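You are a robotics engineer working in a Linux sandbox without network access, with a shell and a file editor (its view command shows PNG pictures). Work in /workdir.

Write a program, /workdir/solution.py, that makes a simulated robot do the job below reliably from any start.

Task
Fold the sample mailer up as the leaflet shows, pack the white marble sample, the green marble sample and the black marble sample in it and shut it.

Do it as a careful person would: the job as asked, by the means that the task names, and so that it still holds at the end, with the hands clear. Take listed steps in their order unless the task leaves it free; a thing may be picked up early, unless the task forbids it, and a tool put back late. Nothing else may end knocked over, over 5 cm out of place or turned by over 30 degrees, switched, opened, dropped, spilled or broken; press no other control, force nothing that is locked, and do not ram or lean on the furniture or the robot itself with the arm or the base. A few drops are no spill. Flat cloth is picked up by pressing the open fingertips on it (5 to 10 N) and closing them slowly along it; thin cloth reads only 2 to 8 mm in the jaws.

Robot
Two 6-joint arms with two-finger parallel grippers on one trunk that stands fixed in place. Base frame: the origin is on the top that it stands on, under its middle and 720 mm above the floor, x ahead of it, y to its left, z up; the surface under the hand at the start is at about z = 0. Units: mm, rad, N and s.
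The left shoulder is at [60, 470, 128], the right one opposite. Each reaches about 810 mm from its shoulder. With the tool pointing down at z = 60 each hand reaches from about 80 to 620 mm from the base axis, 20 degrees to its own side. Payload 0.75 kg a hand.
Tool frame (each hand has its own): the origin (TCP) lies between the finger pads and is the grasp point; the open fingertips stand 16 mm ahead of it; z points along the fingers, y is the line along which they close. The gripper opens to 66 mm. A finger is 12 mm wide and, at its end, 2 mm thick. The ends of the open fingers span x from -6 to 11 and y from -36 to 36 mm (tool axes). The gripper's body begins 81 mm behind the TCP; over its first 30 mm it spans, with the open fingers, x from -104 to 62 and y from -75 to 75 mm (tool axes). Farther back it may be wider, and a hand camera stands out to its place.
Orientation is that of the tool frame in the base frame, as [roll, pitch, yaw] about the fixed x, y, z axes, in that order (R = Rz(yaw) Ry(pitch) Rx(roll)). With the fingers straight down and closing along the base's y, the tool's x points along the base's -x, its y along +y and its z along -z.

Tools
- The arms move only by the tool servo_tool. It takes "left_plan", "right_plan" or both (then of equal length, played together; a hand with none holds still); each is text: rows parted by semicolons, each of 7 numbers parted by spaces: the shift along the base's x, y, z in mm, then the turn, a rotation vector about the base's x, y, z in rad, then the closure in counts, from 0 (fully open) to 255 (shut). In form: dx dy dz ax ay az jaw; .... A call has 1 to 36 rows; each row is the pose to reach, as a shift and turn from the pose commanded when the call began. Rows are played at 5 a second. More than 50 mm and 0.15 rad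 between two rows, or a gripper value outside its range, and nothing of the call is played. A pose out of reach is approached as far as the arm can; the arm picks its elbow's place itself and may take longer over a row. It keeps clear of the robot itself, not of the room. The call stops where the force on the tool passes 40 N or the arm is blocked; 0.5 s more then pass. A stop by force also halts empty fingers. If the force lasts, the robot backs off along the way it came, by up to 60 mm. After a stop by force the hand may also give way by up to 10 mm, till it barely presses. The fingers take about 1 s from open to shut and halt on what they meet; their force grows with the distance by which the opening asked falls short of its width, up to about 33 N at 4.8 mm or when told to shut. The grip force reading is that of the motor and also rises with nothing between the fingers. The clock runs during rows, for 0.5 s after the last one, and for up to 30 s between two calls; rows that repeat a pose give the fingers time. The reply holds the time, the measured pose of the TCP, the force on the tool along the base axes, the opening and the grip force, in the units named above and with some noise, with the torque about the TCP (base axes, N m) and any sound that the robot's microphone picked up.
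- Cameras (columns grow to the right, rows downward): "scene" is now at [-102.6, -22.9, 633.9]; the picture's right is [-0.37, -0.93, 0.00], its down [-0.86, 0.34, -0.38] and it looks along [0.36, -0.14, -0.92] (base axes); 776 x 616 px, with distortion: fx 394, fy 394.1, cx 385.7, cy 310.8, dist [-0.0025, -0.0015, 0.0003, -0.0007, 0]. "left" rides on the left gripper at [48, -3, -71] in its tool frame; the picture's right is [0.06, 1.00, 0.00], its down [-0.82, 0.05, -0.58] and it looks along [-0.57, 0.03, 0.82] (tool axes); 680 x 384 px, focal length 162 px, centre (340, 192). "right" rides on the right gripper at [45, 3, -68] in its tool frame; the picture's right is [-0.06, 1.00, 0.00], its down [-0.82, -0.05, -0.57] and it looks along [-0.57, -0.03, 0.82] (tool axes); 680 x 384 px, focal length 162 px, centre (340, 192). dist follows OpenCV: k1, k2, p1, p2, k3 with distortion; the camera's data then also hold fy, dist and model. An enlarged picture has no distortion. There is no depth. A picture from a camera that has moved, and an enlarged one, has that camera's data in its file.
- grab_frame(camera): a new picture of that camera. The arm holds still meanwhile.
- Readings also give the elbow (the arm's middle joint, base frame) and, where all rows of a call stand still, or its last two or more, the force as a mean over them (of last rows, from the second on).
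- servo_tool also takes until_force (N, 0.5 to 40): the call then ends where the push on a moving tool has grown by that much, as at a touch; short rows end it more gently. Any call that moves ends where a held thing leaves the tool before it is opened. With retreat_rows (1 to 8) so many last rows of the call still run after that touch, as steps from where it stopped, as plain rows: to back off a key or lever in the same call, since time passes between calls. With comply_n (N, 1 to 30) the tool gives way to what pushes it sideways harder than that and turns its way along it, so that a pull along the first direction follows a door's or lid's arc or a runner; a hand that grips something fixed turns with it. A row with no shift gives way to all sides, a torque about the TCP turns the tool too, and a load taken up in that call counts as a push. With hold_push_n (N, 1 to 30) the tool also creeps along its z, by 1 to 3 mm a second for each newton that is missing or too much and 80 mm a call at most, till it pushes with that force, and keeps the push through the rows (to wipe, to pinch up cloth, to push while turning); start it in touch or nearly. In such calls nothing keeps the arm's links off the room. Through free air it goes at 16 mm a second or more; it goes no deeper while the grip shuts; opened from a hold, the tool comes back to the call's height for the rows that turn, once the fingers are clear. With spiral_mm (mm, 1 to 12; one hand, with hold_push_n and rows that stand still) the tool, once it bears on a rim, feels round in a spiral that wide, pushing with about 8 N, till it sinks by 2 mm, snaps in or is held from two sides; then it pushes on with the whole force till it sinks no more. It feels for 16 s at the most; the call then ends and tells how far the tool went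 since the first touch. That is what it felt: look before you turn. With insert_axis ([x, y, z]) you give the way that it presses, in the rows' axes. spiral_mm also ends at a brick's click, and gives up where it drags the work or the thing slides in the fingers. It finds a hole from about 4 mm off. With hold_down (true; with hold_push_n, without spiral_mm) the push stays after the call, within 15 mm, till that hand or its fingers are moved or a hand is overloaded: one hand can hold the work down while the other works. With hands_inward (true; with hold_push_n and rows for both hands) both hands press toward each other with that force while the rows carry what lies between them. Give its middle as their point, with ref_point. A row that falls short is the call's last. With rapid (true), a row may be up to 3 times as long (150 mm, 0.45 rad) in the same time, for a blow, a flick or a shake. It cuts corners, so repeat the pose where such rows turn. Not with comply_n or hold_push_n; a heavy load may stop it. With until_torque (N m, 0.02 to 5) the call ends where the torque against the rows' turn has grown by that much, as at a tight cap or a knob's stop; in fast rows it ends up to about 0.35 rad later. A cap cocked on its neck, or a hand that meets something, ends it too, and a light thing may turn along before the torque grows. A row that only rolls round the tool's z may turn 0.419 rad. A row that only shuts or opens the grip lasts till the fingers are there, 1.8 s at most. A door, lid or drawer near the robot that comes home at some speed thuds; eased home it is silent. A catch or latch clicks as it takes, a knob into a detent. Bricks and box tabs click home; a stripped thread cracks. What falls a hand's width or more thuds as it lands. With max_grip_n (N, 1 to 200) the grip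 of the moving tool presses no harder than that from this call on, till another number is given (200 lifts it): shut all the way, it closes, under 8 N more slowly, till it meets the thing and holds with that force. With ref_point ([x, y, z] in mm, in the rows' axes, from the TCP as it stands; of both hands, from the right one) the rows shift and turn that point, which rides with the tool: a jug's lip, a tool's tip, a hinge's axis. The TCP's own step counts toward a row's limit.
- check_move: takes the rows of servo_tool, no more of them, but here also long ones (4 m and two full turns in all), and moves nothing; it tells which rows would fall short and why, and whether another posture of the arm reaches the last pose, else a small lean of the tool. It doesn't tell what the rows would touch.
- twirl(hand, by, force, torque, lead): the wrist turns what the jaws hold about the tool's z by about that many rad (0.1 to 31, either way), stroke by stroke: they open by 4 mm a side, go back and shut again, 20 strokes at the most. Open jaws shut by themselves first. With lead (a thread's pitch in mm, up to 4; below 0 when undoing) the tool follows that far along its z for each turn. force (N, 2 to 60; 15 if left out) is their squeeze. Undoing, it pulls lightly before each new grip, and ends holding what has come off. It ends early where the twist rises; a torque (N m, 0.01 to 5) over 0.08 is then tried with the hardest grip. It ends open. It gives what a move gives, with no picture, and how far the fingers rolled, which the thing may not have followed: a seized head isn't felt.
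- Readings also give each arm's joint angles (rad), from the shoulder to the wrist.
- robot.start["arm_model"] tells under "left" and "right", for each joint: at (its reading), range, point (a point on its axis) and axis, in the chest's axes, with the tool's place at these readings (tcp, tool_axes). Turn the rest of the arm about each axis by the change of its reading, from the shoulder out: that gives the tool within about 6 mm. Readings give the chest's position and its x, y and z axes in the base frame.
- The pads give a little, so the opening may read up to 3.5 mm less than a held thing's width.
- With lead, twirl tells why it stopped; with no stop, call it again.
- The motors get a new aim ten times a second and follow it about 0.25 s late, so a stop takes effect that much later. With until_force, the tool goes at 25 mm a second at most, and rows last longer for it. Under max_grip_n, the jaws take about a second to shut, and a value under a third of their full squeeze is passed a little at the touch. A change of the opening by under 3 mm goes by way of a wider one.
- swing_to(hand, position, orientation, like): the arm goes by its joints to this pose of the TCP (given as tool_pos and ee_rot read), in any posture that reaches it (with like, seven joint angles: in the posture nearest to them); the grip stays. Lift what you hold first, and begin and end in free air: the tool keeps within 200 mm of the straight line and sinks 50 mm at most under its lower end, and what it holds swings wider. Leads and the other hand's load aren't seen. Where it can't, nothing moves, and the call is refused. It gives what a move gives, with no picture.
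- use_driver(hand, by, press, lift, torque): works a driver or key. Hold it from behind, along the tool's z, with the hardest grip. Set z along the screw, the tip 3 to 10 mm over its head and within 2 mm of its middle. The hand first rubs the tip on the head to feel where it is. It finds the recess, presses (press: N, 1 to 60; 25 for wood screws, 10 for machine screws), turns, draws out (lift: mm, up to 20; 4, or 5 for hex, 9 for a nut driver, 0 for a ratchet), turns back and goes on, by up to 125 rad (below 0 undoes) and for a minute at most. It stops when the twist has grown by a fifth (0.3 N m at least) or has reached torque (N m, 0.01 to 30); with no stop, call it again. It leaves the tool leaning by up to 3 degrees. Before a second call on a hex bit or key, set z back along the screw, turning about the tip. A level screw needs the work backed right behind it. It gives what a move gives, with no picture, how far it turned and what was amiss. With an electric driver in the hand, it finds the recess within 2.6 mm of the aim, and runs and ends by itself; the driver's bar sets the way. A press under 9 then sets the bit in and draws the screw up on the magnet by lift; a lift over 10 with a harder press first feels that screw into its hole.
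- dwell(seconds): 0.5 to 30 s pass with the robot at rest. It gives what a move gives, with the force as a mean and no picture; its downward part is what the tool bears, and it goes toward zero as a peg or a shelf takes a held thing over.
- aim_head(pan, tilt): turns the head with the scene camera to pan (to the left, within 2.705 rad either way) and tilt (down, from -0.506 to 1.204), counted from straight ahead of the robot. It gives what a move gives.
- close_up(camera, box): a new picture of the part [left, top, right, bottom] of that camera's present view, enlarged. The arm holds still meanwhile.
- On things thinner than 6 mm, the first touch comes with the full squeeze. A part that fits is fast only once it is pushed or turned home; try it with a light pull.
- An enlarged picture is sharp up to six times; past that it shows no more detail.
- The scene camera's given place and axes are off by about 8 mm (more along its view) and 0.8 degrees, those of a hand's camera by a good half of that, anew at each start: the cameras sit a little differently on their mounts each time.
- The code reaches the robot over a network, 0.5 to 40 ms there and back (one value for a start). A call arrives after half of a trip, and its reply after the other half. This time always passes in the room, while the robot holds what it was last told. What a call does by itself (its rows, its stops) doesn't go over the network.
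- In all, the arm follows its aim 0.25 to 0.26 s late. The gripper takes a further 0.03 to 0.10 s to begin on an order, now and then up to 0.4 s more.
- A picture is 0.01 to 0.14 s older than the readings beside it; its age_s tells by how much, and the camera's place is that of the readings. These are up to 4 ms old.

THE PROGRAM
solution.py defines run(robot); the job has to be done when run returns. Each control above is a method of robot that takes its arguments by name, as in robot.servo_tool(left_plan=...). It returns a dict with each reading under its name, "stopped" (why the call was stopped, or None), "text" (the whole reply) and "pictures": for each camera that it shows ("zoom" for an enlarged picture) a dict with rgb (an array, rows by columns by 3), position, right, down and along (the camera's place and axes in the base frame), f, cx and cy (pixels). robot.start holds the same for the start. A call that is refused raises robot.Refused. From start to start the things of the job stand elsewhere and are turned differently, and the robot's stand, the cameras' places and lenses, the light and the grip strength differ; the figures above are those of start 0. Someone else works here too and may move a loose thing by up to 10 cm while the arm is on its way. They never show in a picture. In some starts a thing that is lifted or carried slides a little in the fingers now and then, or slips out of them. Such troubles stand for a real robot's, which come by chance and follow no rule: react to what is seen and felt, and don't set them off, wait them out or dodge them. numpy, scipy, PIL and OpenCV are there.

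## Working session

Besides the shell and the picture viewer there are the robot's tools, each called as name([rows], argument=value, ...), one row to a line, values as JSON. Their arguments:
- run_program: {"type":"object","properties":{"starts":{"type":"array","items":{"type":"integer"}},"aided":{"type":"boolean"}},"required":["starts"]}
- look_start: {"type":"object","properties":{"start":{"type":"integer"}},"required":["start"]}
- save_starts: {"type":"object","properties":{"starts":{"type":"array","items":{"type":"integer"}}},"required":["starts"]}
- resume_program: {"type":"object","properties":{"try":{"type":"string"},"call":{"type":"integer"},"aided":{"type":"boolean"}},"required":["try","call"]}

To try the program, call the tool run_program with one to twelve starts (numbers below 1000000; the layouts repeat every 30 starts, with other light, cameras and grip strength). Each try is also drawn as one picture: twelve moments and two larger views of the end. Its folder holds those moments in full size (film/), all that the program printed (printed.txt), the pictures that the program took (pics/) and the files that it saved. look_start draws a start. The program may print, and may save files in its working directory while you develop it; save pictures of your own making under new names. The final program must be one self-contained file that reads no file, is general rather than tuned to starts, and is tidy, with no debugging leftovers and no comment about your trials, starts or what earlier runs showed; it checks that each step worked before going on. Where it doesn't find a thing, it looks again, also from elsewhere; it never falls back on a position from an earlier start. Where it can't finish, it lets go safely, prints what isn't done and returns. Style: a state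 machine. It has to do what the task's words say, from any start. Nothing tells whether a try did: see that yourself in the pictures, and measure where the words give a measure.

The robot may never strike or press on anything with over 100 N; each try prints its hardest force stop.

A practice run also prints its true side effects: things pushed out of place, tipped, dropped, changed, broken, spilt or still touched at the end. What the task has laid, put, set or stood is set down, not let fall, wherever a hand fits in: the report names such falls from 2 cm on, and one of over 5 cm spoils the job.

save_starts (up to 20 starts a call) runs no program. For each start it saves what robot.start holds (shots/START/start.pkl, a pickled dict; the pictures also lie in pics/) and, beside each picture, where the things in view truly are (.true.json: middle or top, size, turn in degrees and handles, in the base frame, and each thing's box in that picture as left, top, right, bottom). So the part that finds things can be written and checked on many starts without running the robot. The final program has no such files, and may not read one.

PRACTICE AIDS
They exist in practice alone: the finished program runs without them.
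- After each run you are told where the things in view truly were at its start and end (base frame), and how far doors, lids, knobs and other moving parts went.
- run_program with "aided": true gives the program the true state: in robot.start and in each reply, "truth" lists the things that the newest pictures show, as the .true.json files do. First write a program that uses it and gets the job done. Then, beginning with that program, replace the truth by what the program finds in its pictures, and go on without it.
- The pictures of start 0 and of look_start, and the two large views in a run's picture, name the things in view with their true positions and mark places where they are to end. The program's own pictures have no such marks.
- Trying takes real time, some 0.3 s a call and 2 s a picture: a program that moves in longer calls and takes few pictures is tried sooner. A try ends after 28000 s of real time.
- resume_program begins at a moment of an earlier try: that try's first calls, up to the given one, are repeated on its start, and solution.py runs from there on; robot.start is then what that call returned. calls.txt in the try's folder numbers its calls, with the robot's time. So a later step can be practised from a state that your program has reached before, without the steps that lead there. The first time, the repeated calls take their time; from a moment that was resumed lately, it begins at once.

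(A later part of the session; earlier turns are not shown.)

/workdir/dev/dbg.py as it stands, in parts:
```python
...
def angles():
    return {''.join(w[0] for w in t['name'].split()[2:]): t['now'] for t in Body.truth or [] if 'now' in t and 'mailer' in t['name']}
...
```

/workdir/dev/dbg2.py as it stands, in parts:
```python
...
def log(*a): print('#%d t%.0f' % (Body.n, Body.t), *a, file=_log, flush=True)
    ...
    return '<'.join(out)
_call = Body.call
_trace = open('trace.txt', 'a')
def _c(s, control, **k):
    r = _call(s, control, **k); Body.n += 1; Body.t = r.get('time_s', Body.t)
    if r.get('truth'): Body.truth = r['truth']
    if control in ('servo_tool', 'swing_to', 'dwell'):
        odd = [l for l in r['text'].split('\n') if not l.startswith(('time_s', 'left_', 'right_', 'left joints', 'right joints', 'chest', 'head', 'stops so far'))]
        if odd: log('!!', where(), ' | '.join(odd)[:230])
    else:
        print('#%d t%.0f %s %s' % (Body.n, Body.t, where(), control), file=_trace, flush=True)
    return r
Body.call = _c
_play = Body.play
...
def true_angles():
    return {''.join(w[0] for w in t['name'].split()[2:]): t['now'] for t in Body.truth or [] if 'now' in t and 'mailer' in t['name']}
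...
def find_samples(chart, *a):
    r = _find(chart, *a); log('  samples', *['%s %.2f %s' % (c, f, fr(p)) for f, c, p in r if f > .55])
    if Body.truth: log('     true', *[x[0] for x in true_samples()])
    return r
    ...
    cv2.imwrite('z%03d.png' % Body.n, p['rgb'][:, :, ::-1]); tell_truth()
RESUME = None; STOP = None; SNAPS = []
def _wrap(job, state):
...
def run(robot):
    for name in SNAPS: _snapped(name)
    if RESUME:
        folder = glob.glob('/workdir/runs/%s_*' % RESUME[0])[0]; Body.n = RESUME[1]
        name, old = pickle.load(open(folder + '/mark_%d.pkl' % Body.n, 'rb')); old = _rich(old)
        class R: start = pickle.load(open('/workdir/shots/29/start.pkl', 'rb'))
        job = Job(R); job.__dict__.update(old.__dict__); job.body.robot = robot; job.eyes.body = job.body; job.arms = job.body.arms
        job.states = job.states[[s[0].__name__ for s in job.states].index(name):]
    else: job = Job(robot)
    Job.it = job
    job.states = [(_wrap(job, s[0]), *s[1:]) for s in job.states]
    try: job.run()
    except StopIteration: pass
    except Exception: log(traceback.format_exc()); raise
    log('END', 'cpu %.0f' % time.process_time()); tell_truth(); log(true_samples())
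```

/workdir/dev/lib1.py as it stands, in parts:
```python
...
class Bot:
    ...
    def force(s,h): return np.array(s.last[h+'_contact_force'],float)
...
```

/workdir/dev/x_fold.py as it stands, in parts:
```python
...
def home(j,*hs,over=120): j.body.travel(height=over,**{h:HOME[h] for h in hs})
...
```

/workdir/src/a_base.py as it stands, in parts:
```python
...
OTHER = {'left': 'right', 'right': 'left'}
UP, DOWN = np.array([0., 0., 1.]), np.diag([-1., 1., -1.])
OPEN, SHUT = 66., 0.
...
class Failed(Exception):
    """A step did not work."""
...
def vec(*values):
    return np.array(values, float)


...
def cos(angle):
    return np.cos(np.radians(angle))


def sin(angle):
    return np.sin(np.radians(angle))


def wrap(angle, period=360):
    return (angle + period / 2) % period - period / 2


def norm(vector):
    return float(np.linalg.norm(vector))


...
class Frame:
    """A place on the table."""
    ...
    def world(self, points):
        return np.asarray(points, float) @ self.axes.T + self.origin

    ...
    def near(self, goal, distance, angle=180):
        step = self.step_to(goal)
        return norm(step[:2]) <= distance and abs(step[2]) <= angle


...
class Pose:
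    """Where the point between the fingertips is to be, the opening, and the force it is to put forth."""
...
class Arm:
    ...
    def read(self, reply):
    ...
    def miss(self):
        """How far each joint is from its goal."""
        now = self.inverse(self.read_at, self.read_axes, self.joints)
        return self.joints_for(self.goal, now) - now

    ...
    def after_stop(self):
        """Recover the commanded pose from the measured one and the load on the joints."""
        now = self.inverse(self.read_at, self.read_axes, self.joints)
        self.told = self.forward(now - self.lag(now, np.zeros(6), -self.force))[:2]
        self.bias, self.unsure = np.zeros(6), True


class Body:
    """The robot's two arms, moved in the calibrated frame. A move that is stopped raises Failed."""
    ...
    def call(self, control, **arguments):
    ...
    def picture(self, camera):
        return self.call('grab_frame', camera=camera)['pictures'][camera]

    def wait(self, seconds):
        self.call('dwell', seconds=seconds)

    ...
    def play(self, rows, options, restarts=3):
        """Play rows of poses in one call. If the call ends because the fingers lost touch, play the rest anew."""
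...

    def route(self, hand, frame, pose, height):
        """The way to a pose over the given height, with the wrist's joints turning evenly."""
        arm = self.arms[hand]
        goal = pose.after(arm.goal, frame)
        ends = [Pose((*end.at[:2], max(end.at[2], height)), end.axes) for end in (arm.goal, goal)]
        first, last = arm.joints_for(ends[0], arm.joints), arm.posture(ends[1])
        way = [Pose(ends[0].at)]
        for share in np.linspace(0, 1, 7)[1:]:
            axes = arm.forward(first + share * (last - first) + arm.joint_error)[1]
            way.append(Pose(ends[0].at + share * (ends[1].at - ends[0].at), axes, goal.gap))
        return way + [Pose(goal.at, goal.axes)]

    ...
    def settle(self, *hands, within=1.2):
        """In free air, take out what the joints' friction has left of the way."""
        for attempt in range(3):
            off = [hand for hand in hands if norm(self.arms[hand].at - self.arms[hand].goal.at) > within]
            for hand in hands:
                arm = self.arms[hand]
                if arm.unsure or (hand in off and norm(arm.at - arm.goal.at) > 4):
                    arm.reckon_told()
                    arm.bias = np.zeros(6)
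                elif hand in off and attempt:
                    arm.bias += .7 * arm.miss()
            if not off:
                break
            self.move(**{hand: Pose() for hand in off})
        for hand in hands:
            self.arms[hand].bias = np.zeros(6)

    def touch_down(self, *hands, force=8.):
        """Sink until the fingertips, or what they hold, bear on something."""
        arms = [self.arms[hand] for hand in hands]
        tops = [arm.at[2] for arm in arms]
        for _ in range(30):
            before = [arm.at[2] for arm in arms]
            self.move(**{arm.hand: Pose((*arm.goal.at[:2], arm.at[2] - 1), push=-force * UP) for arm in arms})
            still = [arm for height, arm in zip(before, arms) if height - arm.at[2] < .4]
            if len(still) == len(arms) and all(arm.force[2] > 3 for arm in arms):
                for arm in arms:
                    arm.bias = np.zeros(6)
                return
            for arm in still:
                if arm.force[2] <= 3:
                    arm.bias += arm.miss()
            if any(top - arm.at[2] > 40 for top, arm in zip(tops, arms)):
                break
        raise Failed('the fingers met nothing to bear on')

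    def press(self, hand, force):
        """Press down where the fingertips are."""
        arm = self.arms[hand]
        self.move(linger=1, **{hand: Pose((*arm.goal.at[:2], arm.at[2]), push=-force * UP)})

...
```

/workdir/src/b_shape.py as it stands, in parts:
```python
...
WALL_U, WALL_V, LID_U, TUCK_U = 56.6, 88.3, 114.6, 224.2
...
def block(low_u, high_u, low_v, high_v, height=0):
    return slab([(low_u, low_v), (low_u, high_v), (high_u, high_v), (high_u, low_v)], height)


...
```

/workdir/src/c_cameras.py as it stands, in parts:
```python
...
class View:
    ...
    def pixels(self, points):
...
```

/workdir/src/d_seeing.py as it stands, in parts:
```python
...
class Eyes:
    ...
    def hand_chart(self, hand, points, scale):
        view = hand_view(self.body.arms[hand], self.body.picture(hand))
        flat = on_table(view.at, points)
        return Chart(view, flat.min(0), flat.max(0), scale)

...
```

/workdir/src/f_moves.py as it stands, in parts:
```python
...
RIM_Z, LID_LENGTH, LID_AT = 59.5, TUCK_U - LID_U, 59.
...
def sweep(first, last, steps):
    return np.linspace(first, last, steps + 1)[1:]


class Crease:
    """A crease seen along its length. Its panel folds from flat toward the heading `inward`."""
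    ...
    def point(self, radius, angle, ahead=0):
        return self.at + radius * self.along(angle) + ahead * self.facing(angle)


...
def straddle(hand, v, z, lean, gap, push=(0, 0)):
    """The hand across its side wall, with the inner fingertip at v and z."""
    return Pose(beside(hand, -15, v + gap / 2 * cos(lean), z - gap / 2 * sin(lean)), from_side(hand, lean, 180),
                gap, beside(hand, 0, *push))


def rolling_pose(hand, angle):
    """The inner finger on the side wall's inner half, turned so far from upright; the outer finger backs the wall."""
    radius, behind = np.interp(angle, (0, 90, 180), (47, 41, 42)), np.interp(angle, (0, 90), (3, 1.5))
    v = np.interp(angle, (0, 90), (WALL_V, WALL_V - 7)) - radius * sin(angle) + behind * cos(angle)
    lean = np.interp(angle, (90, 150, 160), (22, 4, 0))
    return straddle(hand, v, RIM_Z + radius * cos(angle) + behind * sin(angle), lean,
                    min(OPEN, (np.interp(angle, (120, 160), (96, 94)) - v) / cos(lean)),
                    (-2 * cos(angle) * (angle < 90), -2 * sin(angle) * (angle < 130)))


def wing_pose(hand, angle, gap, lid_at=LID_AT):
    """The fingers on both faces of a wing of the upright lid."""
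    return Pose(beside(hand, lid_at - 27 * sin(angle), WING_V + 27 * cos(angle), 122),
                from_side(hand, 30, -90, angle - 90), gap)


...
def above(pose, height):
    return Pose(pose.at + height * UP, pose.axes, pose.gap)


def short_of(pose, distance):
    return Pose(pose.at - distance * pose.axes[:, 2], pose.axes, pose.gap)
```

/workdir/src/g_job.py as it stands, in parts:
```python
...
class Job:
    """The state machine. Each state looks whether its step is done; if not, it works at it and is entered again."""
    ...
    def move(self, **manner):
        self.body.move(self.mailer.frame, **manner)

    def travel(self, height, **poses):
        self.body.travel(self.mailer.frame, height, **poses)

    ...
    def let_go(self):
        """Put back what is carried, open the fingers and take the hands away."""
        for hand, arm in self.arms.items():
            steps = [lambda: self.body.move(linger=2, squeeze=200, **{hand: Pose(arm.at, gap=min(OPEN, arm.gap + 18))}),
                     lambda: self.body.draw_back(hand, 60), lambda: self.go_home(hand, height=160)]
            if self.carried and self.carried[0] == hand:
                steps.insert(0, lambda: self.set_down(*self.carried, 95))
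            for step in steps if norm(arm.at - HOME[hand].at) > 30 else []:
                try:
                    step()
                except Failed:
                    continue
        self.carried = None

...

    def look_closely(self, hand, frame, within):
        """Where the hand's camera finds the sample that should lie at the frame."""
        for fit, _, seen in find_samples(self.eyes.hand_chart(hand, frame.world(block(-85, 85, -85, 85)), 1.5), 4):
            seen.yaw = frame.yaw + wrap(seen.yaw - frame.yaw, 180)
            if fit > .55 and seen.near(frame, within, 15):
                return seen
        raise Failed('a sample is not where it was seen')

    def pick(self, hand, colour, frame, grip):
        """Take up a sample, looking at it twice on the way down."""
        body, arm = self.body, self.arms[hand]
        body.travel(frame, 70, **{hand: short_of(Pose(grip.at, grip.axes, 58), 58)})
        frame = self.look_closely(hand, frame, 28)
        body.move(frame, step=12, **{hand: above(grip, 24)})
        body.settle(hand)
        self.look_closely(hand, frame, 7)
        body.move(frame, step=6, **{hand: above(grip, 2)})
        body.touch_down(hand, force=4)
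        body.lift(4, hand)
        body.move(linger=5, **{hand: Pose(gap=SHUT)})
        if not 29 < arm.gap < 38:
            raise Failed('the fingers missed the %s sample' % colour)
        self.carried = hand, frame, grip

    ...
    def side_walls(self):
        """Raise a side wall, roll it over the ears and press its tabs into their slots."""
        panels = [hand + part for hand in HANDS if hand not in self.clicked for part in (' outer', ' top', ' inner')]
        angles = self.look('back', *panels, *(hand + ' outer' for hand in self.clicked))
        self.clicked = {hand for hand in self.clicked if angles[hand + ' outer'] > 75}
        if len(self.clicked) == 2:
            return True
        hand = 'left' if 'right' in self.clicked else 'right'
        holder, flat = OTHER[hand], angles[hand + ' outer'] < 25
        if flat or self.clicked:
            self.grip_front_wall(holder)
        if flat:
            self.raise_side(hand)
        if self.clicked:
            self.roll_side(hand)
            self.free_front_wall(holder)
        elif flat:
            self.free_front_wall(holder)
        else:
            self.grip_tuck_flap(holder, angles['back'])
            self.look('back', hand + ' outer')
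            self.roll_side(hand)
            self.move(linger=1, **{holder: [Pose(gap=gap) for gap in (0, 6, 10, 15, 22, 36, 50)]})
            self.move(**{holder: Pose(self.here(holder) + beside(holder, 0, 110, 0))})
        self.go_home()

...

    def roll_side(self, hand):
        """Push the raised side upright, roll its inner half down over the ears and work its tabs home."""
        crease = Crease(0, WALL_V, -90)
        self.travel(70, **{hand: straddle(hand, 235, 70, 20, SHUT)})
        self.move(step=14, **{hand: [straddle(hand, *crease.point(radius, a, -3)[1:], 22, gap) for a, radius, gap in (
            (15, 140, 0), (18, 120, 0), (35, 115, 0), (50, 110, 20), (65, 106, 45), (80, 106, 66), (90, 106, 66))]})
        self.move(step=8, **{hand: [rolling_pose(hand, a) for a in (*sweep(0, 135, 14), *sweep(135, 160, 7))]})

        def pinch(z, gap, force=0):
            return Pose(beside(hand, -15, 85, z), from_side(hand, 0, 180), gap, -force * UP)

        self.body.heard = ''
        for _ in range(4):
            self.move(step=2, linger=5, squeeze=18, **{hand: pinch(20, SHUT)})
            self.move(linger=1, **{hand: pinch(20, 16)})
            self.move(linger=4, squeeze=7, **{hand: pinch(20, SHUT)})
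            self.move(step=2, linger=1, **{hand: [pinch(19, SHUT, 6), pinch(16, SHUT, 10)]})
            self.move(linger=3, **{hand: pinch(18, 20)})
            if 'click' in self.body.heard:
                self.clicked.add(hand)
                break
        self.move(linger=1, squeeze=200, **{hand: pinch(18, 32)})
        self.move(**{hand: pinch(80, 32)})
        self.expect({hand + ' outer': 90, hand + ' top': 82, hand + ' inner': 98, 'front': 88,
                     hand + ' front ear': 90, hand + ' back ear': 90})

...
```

View /workdir/runs/051_start47/film.png

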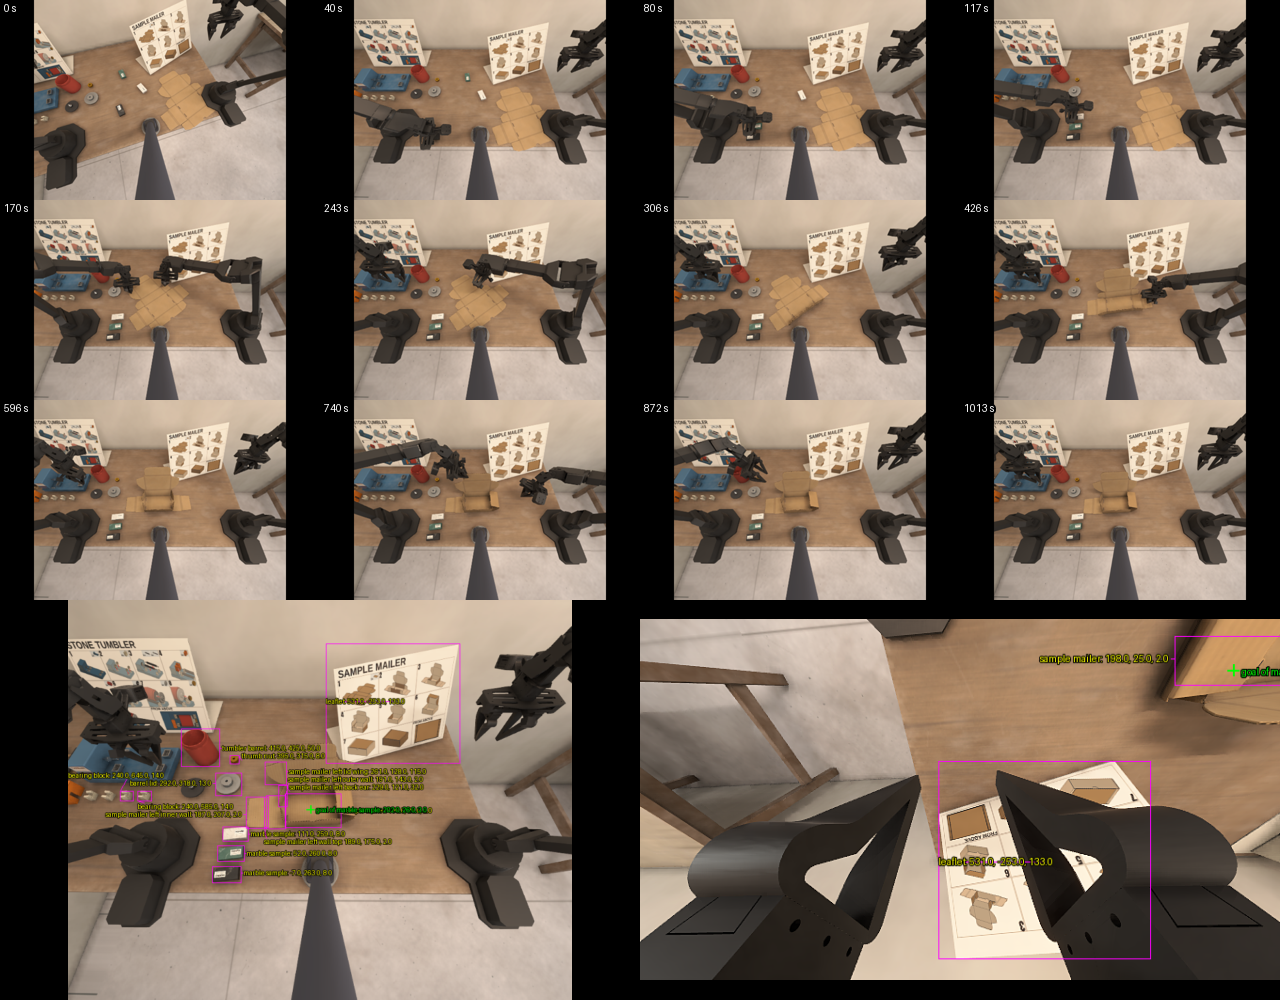

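```bash
cd /workdir; python3 - <<'E'
p='src/a_base.py'; s=open(p).read()
old=s[s.index("    def touch_down(self"):s.index("    def press(self")]
new='''    def touch_down(self, *hands):
        """Sink until the fingertips, or what they hold, bear on something."""
        sinking = [self.arms[hand] for hand in hands]
        for _ in range(18):
            heights = {arm: arm.at[2] for arm in sinking}
            self.move(**{arm.hand: Pose(arm.goal.at - 2.5 * UP) for arm in sinking})
            for arm, height in heights.items():
                if height - arm.at[2] < 1 and arm.force[2] > 5:
                    arm.goal = Pose((*arm.goal.at[:2], arm.at[2]), arm.goal.axes, arm.goal.gap)
                    sinking.remove(arm)
            if not sinking:
                return
        raise Failed('the fingers met nothing to bear on')

'''
s=s.replace(old,new)
s=s.replace("arm.bias += .7 * arm.miss()","arm.bias += np.clip(.7 * arm.miss(), -.015, .015)")
old=s[s.index("        for hand, arm in self.arms.items():\n            if reply['stopped'] or hand"):s.index("    def route(self")]
new='''        trouble = reply['stopped']
        for hand, arm in self.arms.items():
            short = hand + ' hand out of reach' in reply['text']
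            if reply['stopped'] or short:
                arm.after_stop()
            if short and norm(arm.at - arm.goal.at) > 15:
                trouble = trouble or 'the %s hand fell short' % hand
        if not trouble:
            return
        row = re.search(r'stopped in row (\\d+)', reply['text'])
        if 'left the tool' in reply['text'] and row and restarts:
            rest = {hand: poses[sources[min(int(row[1]), len(sources)) - 1]:] for hand, poses in rows.items()}
            count = len(next(iter(rest.values())))
            rest = {hand: rest.get(hand, [arm.goal] * count) for hand, arm in self.arms.items()}
            return self.play(rest, options, restarts - 1)
        for arm in self.arms.values():
            arm.goal = Pose(arm.at, arm.axes, SHUT if arm.goal.gap < 1 and arm.gap < 40 else arm.gap)
        raise Failed('a hand was stopped: %s' % trouble)

'''
s=s.replace(old,new)
open(p,'w').write(s)
import re
for p in ('src/f_moves.py','src/g_job.py'):
    s=open(p).read(); s=re.sub(r'(touch_down\([^)]*?), force=\d+\)',r'\1)',s); open(p,'w').write(s)
p='src/g_job.py'; s=open(p).read()
old=s[s.index("    def look_closely("):s.index("        body.move(frame, step=6, **{hand: above(grip, 2)})")]
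new='''    def look_closely(self, hand, frame, within):
        """Where the hand's camera finds the sample that should lie at the frame."""
        for fit, _, seen in find_samples(self.eyes.hand_chart(hand, frame.world(block(-85, 85, -85, 85)), 1.5), 4):
            seen = Frame(seen.x, seen.y, frame.yaw + wrap(seen.yaw - frame.yaw, 180))
            if fit > .8 and seen.near(frame, within, 20):
                return seen
        raise Failed('a sample is not where it was seen')

    def pick(self, hand, colour, frame, grip):
        """Take up a sample, looking at it twice on the way down."""
        body, arm = self.body, self.arms[hand]
        body.travel(frame, 70, exact=False, **{hand: short_of(Pose(grip.at, grip.axes, 58), 58)})
        frame = self.look_closely(hand, frame, 45)
        body.move(frame, step=12, **{hand: above(grip, 26)})
        frame = self.look_closely(hand, frame, 12)
        body.move(frame, **{hand: above(grip, 22)})
        body.settle(hand, within=2)
'''
s=s.replace(old,new)
old=s[s.index("    def roll_side("):s.index("        def pinch(z, gap")]
new='''    def roll_side(self, hand, curled):
        """Push the raised side upright, roll its inner half down over the ears and work its tabs home."""
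        if curled:
            self.travel(90, **{hand: straddle(hand, 125, 80, 56, OPEN)})
            self.move(step=10, **{hand: [straddle(hand, 54, 85, 56, OPEN), rolling_pose(hand, 90, 41)]})
        else:
            crease = Crease(0, WALL_V, -90)
            self.travel(70, **{hand: straddle(hand, 235, 70, 20, SHUT)})
            self.move(step=14, **{hand: [straddle(hand, *crease.point(radius, a, -3)[1:], 22, gap) for a, radius, gap in (
                (15, 140, 0), (18, 120, 0), (35, 115, 0), (50, 110, 20), (65, 106, 45), (80, 106, 66), (90, 106, 66))]})
            self.move(step=8, **{hand: [rolling_pose(hand, a, np.interp(a, (0, 90), (47, 41))) for a in sweep(0, 63, 7)]})
        self.move(step=5, **{hand: [rolling_pose(hand, 75, 24), rolling_pose(hand, 85, 10, 4), rolling_pose(hand, 90, 6, 7)]})
        self.body.wait(6)
        self.move(step=5, **{hand: [rolling_pose(hand, 90, 6), rolling_pose(hand, 100, 41)]})
        self.move(step=8, **{hand: [rolling_pose(hand, a, 42) for a in (*sweep(100, 135, 4), *sweep(135, 160, 7))]})

'''
s=s.replace(old,new)
s=s.replace("self.roll_side(hand)","self.roll_side(hand, curled)")
s=s.replace("        holder, flat = OTHER[hand], angles[hand + ' outer'] < 25\n","        holder, flat = OTHER[hand], angles[hand + ' outer'] < 25\n        curled = not flat and angles[hand + ' top'] + angles[hand + ' inner'] > 70\n")
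open(p,'w').write(s)
p='src/f_moves.py'; s=open(p).read()
old=s[s.index("def rolling_pose("):s.index("def wing_pose(")]
new='''def rolling_pose(hand, angle, radius, force=2):
    """The inner finger on the side wall's inner half, turned so far from upright; the outer finger backs the wall."""
    behind = np.interp(angle, (0, 90), (3, 1.5))
    v = np.interp(angle, (0, 90), (WALL_V, WALL_V - 7)) - radius * sin(angle) + behind * cos(angle)
    lean = np.interp(angle, (90, 150, 160), (22, 4, 0))
    return straddle(hand, v, RIM_Z + radius * cos(angle) + behind * sin(angle), lean,
                    min(OPEN, (np.interp(angle, (120, 160), (96, 94)) - v) / cos(lean)),
                    (-force * cos(angle) * (angle < 90), -force * sin(angle) * (angle < 130)))


'''
s=s.replace(old,new); open(p,'w').write(s)
p='dev/dbg2.py'; s=open(p).read()
s=s.replace("    if r.get('truth'): Body.truth = r['truth']\n","""    if r.get('truth'):
        Body.truth = r['truth']
        for t in Body.truth:
            if 'mailer' in t['name'] or 'marble' in t['name']: continue
            c = vec(*t['centre']); L = _seen.setdefault(t['name'], []); k = [i for i, o in enumerate(L) if norm(o - c) < 45]
            if not k: L.append(c)
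            elif norm(L[k[0]] - c) > 1.5: log('MOVED', t['name'], L[k[0]], c); L[k[0]] = c
""").replace("_call = Body.call\n","_call = Body.call; _seen = {}\n")
s=s.replace("RESUME = None; STOP = None; SNAPS = []","""RESUME = None; STOP = None; SNAPS = []; WATCH = {}
_move = Job.move
def _m(s, **k):
    _move(s, **k); name = sys._getframe(1).f_code.co_name
    if name in WATCH:
        A = {}
        for cam in WATCH[name][0]:
            if cam == 'zoom':
                u, v = s.eyes.view.pixels(s.mailer.frame.world((10, 0, 40))); p = s.body.call('close_up', camera='scene', box=[int(u - 110), int(v - 87), int(u + 110), int(v + 87)])['pictures']['zoom']
            else: p = s.body.picture(cam)
            A.update(true_angles())
        log('   w', name, sys._getframe(1).f_lineno, ' '.join('%s=%.0f' % (n, A[n]) for n in WATCH[name][1].split() if n in A), *['| %s F%s g%.1f' % (h[0], (x.force @ s.mailer.frame.axes).round(), x.gap) for h, x in s.arms.items() if h in k])
Job.move = _m""")
open(p,'w').write(s)
E
cat > dev/r1.py <<'E'
RESUME = ('051_start47', 371); STOP = 'pack'
WATCH = {'roll_side': (('left', 'right'), 'fw bw row rwt riw low lwt liw')}
E
sed -i "s#'/workdir/runs/%s_\*'#'/workdir/runs/%s*'#" dev/dbg2.py; ./mk dbg2.py r1.py; grep -n touch_down src/*
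```

```text
src/a_base.py:372:    def touch_down(self, *hands):
src/f_moves.py:64:        self.body.touch_down(self.hand)
src/g_job.py:106:        self.body.touch_down(hand)
src/g_job.py:118:        self.body.touch_down(*grips)
src/g_job.py:146:        body.touch_down(hand)
src/g_job.py:166:        self.body.touch_down(hand)
```

resume_program(try="051_start47", call=371, aided=true)

```text
start 47: the program ran to its end; ended at 1009 s after 268 calls; force stops 3, the hardest at 42 N; side effects: none; picture: runs/052_start47/film.png
truly, at the start (base frame, mm): sample mailer middle [61.0, -285.0, 2.0], turned -73.0 degrees; marble sample middle [266.0, -11.0, 8.0], turned -158.0 degrees; sample mailer inside top [65.0, -284.0, 3.0], turned -73.0 degrees; marble sample middle [419.0, 94.0, 8.0], turned -171.0 degrees; marble sample middle [157.0, 151.0, 8.0], turned 11.0 degrees; tumbler barrel middle [415.0, 425.0, 50.0], turned -90.0 degrees; thumb nut middle [395.0, 315.0, 8.0], turned 90.0 degrees; sample mailer right lid wing middle [253.0, -328.0, 2.0], turned to 0.0 degrees (shut 90.0, open 0.0); barrel lid middle [295.0, 315.0, 13.0], turned -90.0 degrees; sample mailer right back ear middle [174.0, -365.0, 2.0], turned to 0.0 degrees (shut 90.0, open 0.0); bearing block middle [240.0, 585.0, 14.0], turned -93.0 degrees; tumbler frame middle [365.0, 663.0, 48.0], turned -90.0 degrees; sample mailer right inner wall middle [115.0, -458.0, 2.0], turned to 0.0 degrees (shut 90.0, open 0.0); leaflet middle [629.0, 640.0, 133.0], turned -90.0 degrees; bearing block middle [240.0, 645.0, 14.0], turned -80.0 degrees; leaflet middle [521.0, -255.0, 133.0], turned -69.0 degrees
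truly, at the end (base frame, mm): sample mailer middle [192.0, 120.0, 2.0], turned -90.0 degrees; marble sample middle [111.0, 259.0, 8.0], turned -84.0 degrees; sample mailer inside top [196.0, 120.0, 3.0], turned -90.0 degrees; marble sample middle [52.0, 260.0, 8.0], turned -83.0 degrees; marble sample middle [-7.0, 263.0, 8.0], turned 96.0 degrees; sample mailer right wall top middle [192.0, -4.0, 50.0], turned to 41.1 degrees (shut 90.0, open 0.0); sample mailer right inner wall middle [192.0, 23.0, 63.0], turned to 68.9 degrees (shut 90.0, open 0.0); sample mailer right outer wall middle [192.0, 14.0, 24.0], turned to 51.2 degrees (shut 90.0, open 0.0); sample mailer right back ear middle [228.0, 31.0, 32.0], turned to 80.7 degrees (shut 90.0, open 0.0); sample mailer right front ear middle [154.0, 30.0, 34.0], turned to 78.3 degrees (shut 90.0, open 0.0); sample mailer right lid wing middle [262.0, 22.0, 115.0], turned to -0.2 degrees (shut 90.0, open 0.0); sample mailer lid middle [262.0, 120.0, 114.0], turned to 1.3 degrees (shut 90.0, open 0.0); sample mailer back wall middle [252.0, 120.0, 30.0], turned to 82.5 degrees (shut 90.0, open 0.0); sample mailer front wall middle [129.0, 120.0, 30.0], turned to 77.6 degrees (shut 90.0, open 0.0); sample mailer tuck flap middle [270.0, 120.0, 193.0], turned to 1.8 degrees (shut 90.0, open 0.0); sample mailer left lid wing middle [262.0, 219.0, 115.0], turned to 0.1 degrees (shut 90.0, open 0.0)
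truly, parts that move: sample mailer right lid wing turns from 90 (shut) to 0 (open) degrees: 0 at the start, -0.2 to 0.4 on the way, -0.2 at the end; sample mailer right back ear turns from 90 (shut) to 0 (open) degrees: 0 at the start, -21 to 131.6 on the way, 80.7 at the end; sample mailer right inner wall turns from 90 (shut) to 0 (open) degrees: 0 at the start, 0 to 119.8 on the way, 68.9 at the end; sample mailer right outer wall turns from 90 (shut) to 0 (open) degrees: -0 at the start, -0.1 to 92.6 on the way, 51.2 at the end; sample mailer lid turns from 90 (shut) to 0 (open) degrees: -0 at the start, -0 to 9.4 on the way, 1.3 at the end; sample mailer tuck flap turns from 90 (shut) to 0 (open) degrees: -0 at the start, -10.9 to 33.9 on the way, 1.8 at the end; sample mailer back wall turns from 90 (shut) to 0 (open) degrees: -0 at the start, -0 to 145.5 on the way, 82.5 at the end; sample mailer left lid wing turns from 90 (shut) to 0 (open) degrees: 0 at the start, -0.1 to 0.3 on the way, 0.1 at the end
Not done: rolling and locking the side walls; packing the samples; bending the tuck flap; shutting the lid (a hand was stopped: the right hand fell short).
```

```bash
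cd /workdir; dev/L 052 371 520 190; dev/T 052 380 425 150 | grep -v grab_ | sed 's/<side_walls:[0-9]*//'
```

```text
/workdir/runs/052_start47
#371 t0 STATE side_walls cpu 1
#372 t0 look (209.6 3.6 1.9) bare 19 b=74 lo=-2 lt=5 li=-4 ro=38 rt=-0 ri=7
#372 t0 true (210 13 2) lbe=70 lwt=1 riw=1
#380 t655 look (206.9 5.3 2.2) bare 19 b=88 ro=34
#380 t655 true (207 14 2) bw=86 fw=84 l=3 lbe=70 lfe=78 low=1 lwt=1 rbe=80 tf=1
#388 t669 w roll_side 1556 fw=80 bw=86 row=85 rwt=5 riw=4 | r F[-1. -3. 0.] g65.4
#391 t672 w roll_side 1558 fw=80 bw=86 row=90 rwt=51 riw=15 | r F[1. 1. 4.] g54.1
#394 t674 w roll_side 1559 fw=80 bw=86 row=83 rwt=69 riw=11 | r F[ 0. 0. 13.] g22.8
#398 t682 w roll_side 1561 fw=80 bw=85 row=92 rwt=61 riw=7 | r F[ -6. -12. 30.] g57.6
#399 t683 !! roll_side:1562<side_walls:1498 stopped in row 4 (right hand): force at 41 N 
#406 t700 STATE side_walls cpu 3
#407 t700 look (207.8 29.2 -0.1) bare 330 b=84 lo=2 lt=-12 li=1 ro=64 rt=13 ri=5
#407 t700 true (208 38 0) lbe=70 lwt=1
#413 t713 look (206.1 29.7 -0.2) bare 281 b=89 ro=62
#413 t713 true (208 38 0) bw=89 fw=80 l=1 lbe=70 lfe=77 lwt=1 rbe=85 tf=-1
#419 t726 w roll_side 1556 fw=78 bw=89 row=68 rwt=44 riw=2 | r F[-1. -3. -1.] g65.6
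#422 t729 w roll_side 1558 fw=78 bw=89 row=82 rwt=69 riw=8 | r F[ 1. -1. 5.] g53.9
#425 t731 w roll_side 1559 fw=78 bw=89 row=82 rwt=71 riw=6 | r F[ 0. -1. 14.] g22.1
#429 t739 w roll_side 1561 fw=78 bw=89 row=91 rwt=64 riw=4 | r F[ -5. -11. 26.] g57.6
#430 t741 !! roll_side:1562<side_walls:1498 stopped in row 7 (right hand): force at 40 N 
#436 t756 MOVED barrel lid [292. 318. 13.] [293. 320. 13.]
#437 t757 STATE side_walls cpu 5
#438 t757 look (210.4 66.7 -4.2) bare 23 b=83 lo=6 lt=-25 li=10 ro=54 rt=18 ri=19
#438 t757 true (212 76 -4) lbe=69 lfe=77 lwt=1
#445 t771 look (209.8 67.3 -4.5) bare 34 b=89 ro=52
#445 t771 true (211 76 -5) bw=89 fw=79 l=2 lbe=69 lfe=77 rbe=85 riw=2 tf=-1
#451 t784 w roll_side 1556 fw=78 bw=89 row=68 rwt=44 riw=2 | r F[-1. -4. -0.] g65.6
#454 t787 w roll_side 1558 fw=78 bw=89 row=83 rwt=67 riw=8 | r F[ 1. -2. 5.] g53.6
#457 t788 w roll_side 1559 fw=78 bw=89 row=84 rwt=67 riw=7 | r F[ 0. -0. 13.] g22.0
#461 t797 w roll_side 1561 fw=79 bw=89 row=90 rwt=69 riw=32 | r F[-0. -5. 4.] g58.4
#464 t800 w roll_side 1562 fw=80 bw=89 row=89 rwt=63 riw=93 | r F[-1. -3. 2.] g28.4
#467 t802 w roll_side 1569 fw=80 bw=89 row=90 rwt=62 riw=115 | r F[1. 2. 1.] g10.1
#470 t804 w roll_side 1570 fw=81 bw=89 row=90 rwt=58 riw=115 | r F[-1. 0. 2.] g16.1
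#473 t805 w roll_side 1571 fw=81 bw=89 row=90 rwt=60 riw=120 | r F[1. 3. 1.] g8.2
#476 t807 w roll_side 1572 fw=81 bw=89 row=90 rwt=61 riw=119 | r F[-2. -1. 19.] g8.4
#479 t808 w roll_side 1573 fw=82 bw=89 row=90 rwt=59 riw=112 | r F[-1. 1. -2.] g20.6
#482 t810 w roll_side 1569 fw=82 bw=89 row=90 rwt=62 riw=118 | r F[1. 4. 1.] g8.2
#485 t811 w roll_side 1570 fw=82 bw=89 row=90 rwt=61 riw=112 | r F[ 0. 4. -1.] g16.2
#488 t813 w roll_side 1571 fw=82 bw=89 row=90 rwt=62 riw=117 | r F[-1. 4. 0.] g9.0
#491 t814 w roll_side 1572 fw=82 bw=89 row=90 rwt=65 riw=115 | r F[1. 7. 6.] g9.2
#494 t816 w roll_side 1573 fw=82 bw=89 row=89 rwt=61 riw=108 | r F[ 1. 3. -1.] g19.7
#497 t818 w roll_side 1569 fw=82 bw=89 row=90 rwt=64 riw=116 | r F[-2. -3. 0.] g8.2
#500 t819 w roll_side 1570 fw=82 bw=89 row=90 rwt=63 riw=111 | r F[-1. -3. -0.] g16.6
#503 t821 w roll_side 1571 fw=82 bw=89 row=90 rwt=64 riw=116 | r F[-1. -2. -0.] g8.3
#506 t823 w roll_side 1572 fw=82 bw=89 row=90 rwt=65 riw=115 | r F[-0. -1. 22.] g8.4
#509 t824 w roll_side 1573 fw=82 bw=89 row=89 rwt=63 riw=108 | r F[-1. 1. -2.] g20.4
#512 t826 w roll_side 1569 fw=82 bw=89 row=90 rwt=64 riw=116 | r F[-1. 1. -1.] g8.4
#515 t827 w roll_side 1570 fw=82 bw=89 row=89 rwt=63 riw=108 | r F[ 1. 4. -1.] g16.4
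#518 t829 w roll_side 1571 fw=82 bw=89 row=90 rwt=64 riw=115 | r F[-1. -6. 3.] g8.6
#380 t655 look:1209 close_up
#381 t662 roll_side:1555 | r [-7.8 -254.3 86] e[-0.8 0.1 -1.4] F[0 0 2] g0.1
#382 t663 roll_side:1555 | r [-15 -235 70] e[-1 -0.6 -1.7] F[0 -1 1] g0.1
#383 t664 roll_side:1555 | r [-15 -235 70] e[-0.3 -0.2 -1.5] F[0 0 -2] g0.1
#384 t665 roll_side:1555 | r [-15 -235 70] e[-0.5 -1.6 -1.7] F[1 -1 -3] g0.1
#385 t665 roll_side:1555 | r [-15 -235 70] e[-0.2 0.6 0.8] F[-1 -1 -1] g0.1
#386 t669 roll_side:1556 | r [-15 -121.9 95.1] e[0.6 -2.5 -3.3] F[-1 -3 0] g65.4
#389 t672 roll_side:1558 | r [-15 -71.1 70.6] e[0 0.6 0.6] F[1 1 4] g54.1
#392 t674 roll_side:1559 | r [-15 -85.7 56.8] e[-0.5 1.5 5.9] F[0 0 13] g22.8
#396 t682 roll_side:1561 | r [-15 -68.3 44.3] e[-0.4 9.1 25.5] F[-6 -12 30] g57.6
#399 t683 roll_side:1562 | r [-14.9 -61.6 65.3] e[0 0 0] F[-0 -2 4] g45.7
#400 t685 let_go:1198 | l [62.9 50 192.1] e[0.2 0.8 1.1] F[1 -2 0] g19.8
#401 t686 let_go:1198 | l [63.7 79.9 244.1] e[1.9 2 0.7] F[0 -0 -1] g19.8
#402 t690 let_go:1198 | l [38.1 393.5 200] e[3 1.3 0.8] F[2 -1 1] g19.8
#403 t691 let_go:1198 | r [-14.1 -59.5 66.3] e[0.7 0.7 2.7] F[-0 -2 0] g65.2
#404 t692 let_go:1198 | r [-15.2 -76 124] e[0.5 1.4 2.1] F[-0 0 -2] g65.3
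#405 t698 let_go:1198 | r [49.7 -392.6 223] e[0.8 0.5 4] F[0 -0 -2] g65.3
#406 t700 let_go:1198 | r [56.9 -427.8 230] e[1.3 0.2 2.9] F[-2 -0 -2] g65.3
#407 t700 look:1209 close_up
#408 t705 grip_tuck_flap:1524 | l [77.3 158 190] e[4.1 1.3 0.3] F[-2 3 -2] g60.5
#409 t706 grip_tuck_flap:1524 | l [77.3 158 190] e[-0.3 -0.4 0.9] F[2 -1 1] g60.5
#410 t708 grip_tuck_flap:1525 | l [77.3 48 190] e[-0.8 1.7 -1] F[-1 2 -1] g60.5
#411 t711 grip_tuck_flap:1526 | l [77.3 48 190] e[-0.8 0.1 0] F[-1 1 0] g1.7
#412 t713 grip_tuck_flap:1528 | l [59.9 48 191.1] e[-3.5 0.4 0.1] F[2 -4 7] g1.7
#413 t713 look:1209 close_up
#414 t720 roll_side:1555 | r [-6 -256.4 86] e[2.8 1 5.1] F[0 0 2] g0.0
#415 t721 roll_side:1555 | r [-15 -235 70] e[2.8 1.1 3.7] F[1 0 1] g0.0
#416 t722 roll_side:1555 | r [-15 -235 70] e[-0.5 -0.8 -0.6] F[-1 -2 0] g0.0
#417 t726 roll_side:1556 | r [-15 -121.9 95.1] e[-1.4 -1.8 -0.3] F[-1 -3 -1] g65.6
#420 t729 roll_side:1558 | r [-15 -71.1 70.6] e[-1.1 1.2 1] F[1 -1 5] g53.9
#423 t731 roll_side:1559 | r [-15 -85.7 56.8] e[-1.5 1.2 8.5] F[0 -1 14] g22.1
```

```bash
cd /workdir; dev/L 052 520 700 170 | grep -v "roll_side 15\(69\|7\)"; dev/T 051_start47 186 196 150
```

```text
/workdir/runs/052_start47
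#533 t845 MOVED barrel lid [293. 320. 13.] [294. 322. 13.]
#534 t846 STATE side_walls cpu 7
#535 t846 look (211.1 68.9 -4.2) bare 0 b=84 lo=-3 lt=-16 li=20 ro=51 rt=29 ri=82
#535 t846 true (212 77 -4) lbe=69 lfe=77
#541 t860 look (211.2 69.1 -4.7) bare 0 b=89 ro=50
#541 t860 true (212 78 -5) bw=88 fw=82 l=1 lbe=69 lfe=77 rbe=85 riw=69 tf=-1
#547 t873 !! roll_side:1552<side_walls:1498 right hand out of reach, approached as far as the arm can: row 11 (row 11: joint 6 at its end (1 is at the shoulder); short by
#549 t873 w roll_side 1552 fw=80 bw=89 row=72 rwt=41 riw=69 | r F[-0. -4. -3.] g65.7
#550 t875 !! roll_side:1559<side_walls:1498 right hand out of reach, approached as far as the arm can: row 1 (row 1: joint 6 at its end (1 is at the shoulder); short by 2
#552 t875 w roll_side 1559 fw=80 bw=89 row=84 rwt=40 riw=69 | r F[-0. -3. -2.] g53.1
#554 t883 !! roll_side:1561<side_walls:1498 right hand out of reach, approached as far as the arm can: row 1 (row 1: joint 6 at its end (1 is at the shoulder); short by 3
#556 t883 w roll_side 1561 fw=80 bw=90 row=89 rwt=48 riw=98 | r F[-2. -6. 0.] g24.7
#557 t883 !! roll_side:1562<side_walls:1498 right hand out of reach, approached as far as the arm can: row 1 (row 1: joint 6 at its end (1 is at the shoulder); short by 3
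#562 t892 !! let_go:1198 right hand out of reach, approached as far as the arm can: row 1 (row 1: joint 6 at its end (1 is at the shoulder); short by 26 mm and 0.017 rad)
#563 t893 !! let_go:1198 right hand out of reach, approached as far as the arm can: row 1 (row 1: joint 6 at its end (1 is at the shoulder); short by 41 mm and 0 rad)
#563 t893 STATE side_walls cpu 9
#564 t893 look (208.6 83 -5.4) bare 0 b=84 lo=-3 lt=-18 li=23 ro=51 rt=37 ri=80
#564 t893 true (208 92 -5) bw=83 fw=80 l=1 lfe=77 rbe=81 rfe=79 riw=69 row=51 rwt=41 tf=1
#571 t906 look (207 82.8 -5.6) bare 0 b=89 ro=48
#571 t906 true (207 92 -6) bw=87 fw=80 l=2 rbe=84 rfe=78 riw=69 row=49 rwt=41
#572 t908 !! roll_side:1551<side_walls:1498 right hand out of reach, approached as far as the arm can: row 1 (row 1: joint 6 at its end (1 is at the shoulder); short by 3
#577 t916 !! let_go:1198 right hand out of reach, approached as far as the arm can: row 1 (row 1: joint 6 at its end (1 is at the shoulder); short by 14 mm and 0 rad)
#578 t917 !! let_go:1198 right hand out of reach, approached as far as the arm can: row 1 (row 1: joint 6 at its end (1 is at the shoulder); short by 29 mm and 0.017 rad)
#578 t917 STATE side_walls cpu 11
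#579 t917 look (204 85.4 -3.6) bare 2 b=84 lo=-4 lt=-15 li=22 ro=48 rt=37 ri=76
#579 t917 true (204 94 -4) bw=83 fw=80 l=1 lfe=77 rbe=80 rfe=78 riw=69 row=49 rwt=41
#586 t931 look (203.9 85.7 -3.9) bare 0 b=89 ro=48
#586 t931 true (204 94 -4) bw=88 fw=80 l=1 rbe=85 rfe=78 riw=69 row=48 rwt=41
#587 t932 !! roll_side:1551<side_walls:1498 right hand out of reach, approached as far as the arm can: row 1 (row 1: joint 6 at its end (1 is at the shoulder); short by 1
#590 t939 MOVED barrel lid [294. 322. 13.] [297. 334. 13.]
#592 t941 !! let_go:1198 right hand out of reach, approached as far as the arm can: row 1 (row 1: joint 6 at its end (1 is at the shoulder); short by 25 mm and 0 rad)
#593 t942 !! let_go:1198 right hand out of reach, approached as far as the arm can: row 1 (row 1: joint 6 at its end (1 is at the shoulder); short by 21 mm and 0 rad)
#593 t942 STATE side_walls cpu 13
#594 t942 look (201.5 87.7 -2) bare 11 b=84 lo=-5 lt=-13 li=22 ro=47 rt=43 ri=71
#594 t942 true (201 96 -2) bw=83 fw=80 l=1 rbe=80 rfe=78 riw=69 row=48 rwt=41
#600 t955 look (201.3 88.1 -2.1) bare 2 b=89 ro=47
#600 t955 true (201 97 -2) bw=88 fw=80 l=2 rbe=84 rfe=78 riw=69 row=48 rwt=41
#601 t956 !! roll_side:1551<side_walls:1498 right hand out of reach, approached as far as the arm can: row 1 (row 1: joint 6 at its end (1 is at the shoulder); short by 1
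#606 t965 !! let_go:1198 right hand out of reach, approached as far as the arm can: row 1 (row 1: joint 6 at its end (1 is at the shoulder); short by 25 mm and 0.017 rad)
#607 t966 !! let_go:1198 right hand out of reach, approached as far as the arm can: row 1 (row 1: joint 6 at its end (1 is at the shoulder); short by 36 mm and 0.017 rad)
#607 t966 STATE side_walls cpu 14
#608 t966 look (198.6 89.8 -0.2) bare 11 b=84 lo=-5 lt=-12 li=21 ro=47 rt=42 ri=70
#608 t966 true (199 99 0) bw=83 fw=80 l=1 rbe=80 rfe=78 riw=69 row=48 rwt=41
#615 t979 look (198.7 90.3 -0.5) bare 19 b=89 ro=47
#615 t979 true (199 99 -1) fw=80 l=2 lbe=69 rbe=84 rfe=78 riw=69 row=48 rwt=41
#620 t987 !! roll_side:1552<side_walls:1498 right hand out of reach, approached as far as the arm can: row 11 (row 11: joint 6 at its end (1 is at the shoulder); short by
#622 t987 w roll_side 1552 fw=78 bw=88 row=73 rwt=41 riw=69 | r F[-1. -1. -3.] g66.1
#623 t988 !! roll_side:1559<side_walls:1498 right hand out of reach, approached as far as the arm can: row 1 (row 1: joint 6 at its end (1 is at the shoulder); short by 3
#625 t988 w roll_side 1559 fw=78 bw=89 row=82 rwt=41 riw=69 | r F[ 0. -3. -3.] g53.1
#627 t996 !! roll_side:1561<side_walls:1498 right hand out of reach, approached as far as the arm can: row 1 (row 1: joint 6 at its end (1 is at the shoulder); short by 3
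#629 t996 w roll_side 1561 fw=78 bw=91 row=89 rwt=49 riw=97 | r F[-1. -7. -1.] g25.9
#630 t997 !! roll_side:1562<side_walls:1498 right hand out of reach, approached as far as the arm can: row 1 (row 1: joint 6 at its end (1 is at the shoulder); short by 4
#635 t1005 !! let_go:1198 right hand out of reach, approached as far as the arm can: row 1 (row 1: joint 6 at its end (1 is at the shoulder); short by 26 mm and 0.017 rad
#636 t1006 !! let_go:1198 right hand out of reach, approached as far as the arm can: row 1 (row 1: joint 6 at its end (1 is at the shoulder); short by 31 mm and 0.017 rad
#638 t1008 !! let_go:1198 right hand out of reach, approached as far as the arm can: row 1 (row 1: joint 6 at its end (1 is at the shoulder); short by 10 mm and 0.017 rad
#639 t1009 !! let_go:1198 right hand out of reach, approached as far as the arm can: row 1 (row 1: joint 6 at its end (1 is at the shoulder); short by 43 mm and 0.017 rad
#639 t1009 END cpu 16
#639 t1009 true (192 120 0) bw=82 fw=78 l=1 rbe=81 rfe=78 riw=69 row=51 rwt=41 tf=2
#639 t1009 [('(111 259 -84)', 8, 0, ((-81), (139))), ('(52 260 -83)', 8, 0, ((-140), (140))), ('(-7 263 96)', 8, 0, ((-199), (143)))]
#186 t277 front_wall:1388 | l [15 -50 4.6] e[1.2 0 -0.1] F[1 1 20] g0.0 | r [-106.3 -55 29.8] e[0.1 -0.8 -0.9] F[-1 -0 1] g66.1
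#187 t279 front_wall:1388 | l [15 -50 4.6] e[1.2 -0 -0.1] F[1 -1 19] g0.0 | r [-89.3 -55 30.4] e[-0.4 -0 -0.9] F[-2 -2 0] g66.1
#188 t282 front_wall:1388 | l [15 -50 4.6] e[1.2 -0 -0.1] F[2 -0 19] g0.0 | r [-49.5 -55 71.1] e[-5.5 1.5 -5] F[-6 -3 -1] g66.1
#189 t283 front_wall:1389 | l [15 -50 4.6] e[1.3 0 -0.1] F[1 -1 17] g0.0 | r [-99.6 -55 71.6] e[1.5 -0.1 0.5] F[2 1 -2] g66.1
#190 t286 front_wall:1391 | r [-131.8 -55 28.6] e[-0.6 0.1 -0.3] F[-0 1 1] g0.0
#191 t289 front_wall:1392 | r [-20.1 -55 25.8] e[-5.7 2.8 1.5] F[-14 -5 10] g0.0
#193 t299 front_wall:1394 | r [-122.1 -55 47.1] e[0.4 -1.4 -0.9] F[2 1 -2] g0.0
#194 t300 release:1234<front_wall:1397 | l [15 -50 10.6] e[2.3 0.6 0.6] F[-0 0 -3] g0.0
#195 t301 release:1235<front_wall:1397 | l [30.6 -42.7 35.2] e[1.8 0.7 1] F[0 -4 -2] g0.0
#196 t306 front_wall:1398 | l [282.3 307.2 200] e[1.3 1.5 0.5] F[1 -1 1] g0.0 | r [-175.4 -375.1 230] e[-0 2 -0.4] F[-1 1 -2] g0.0
```

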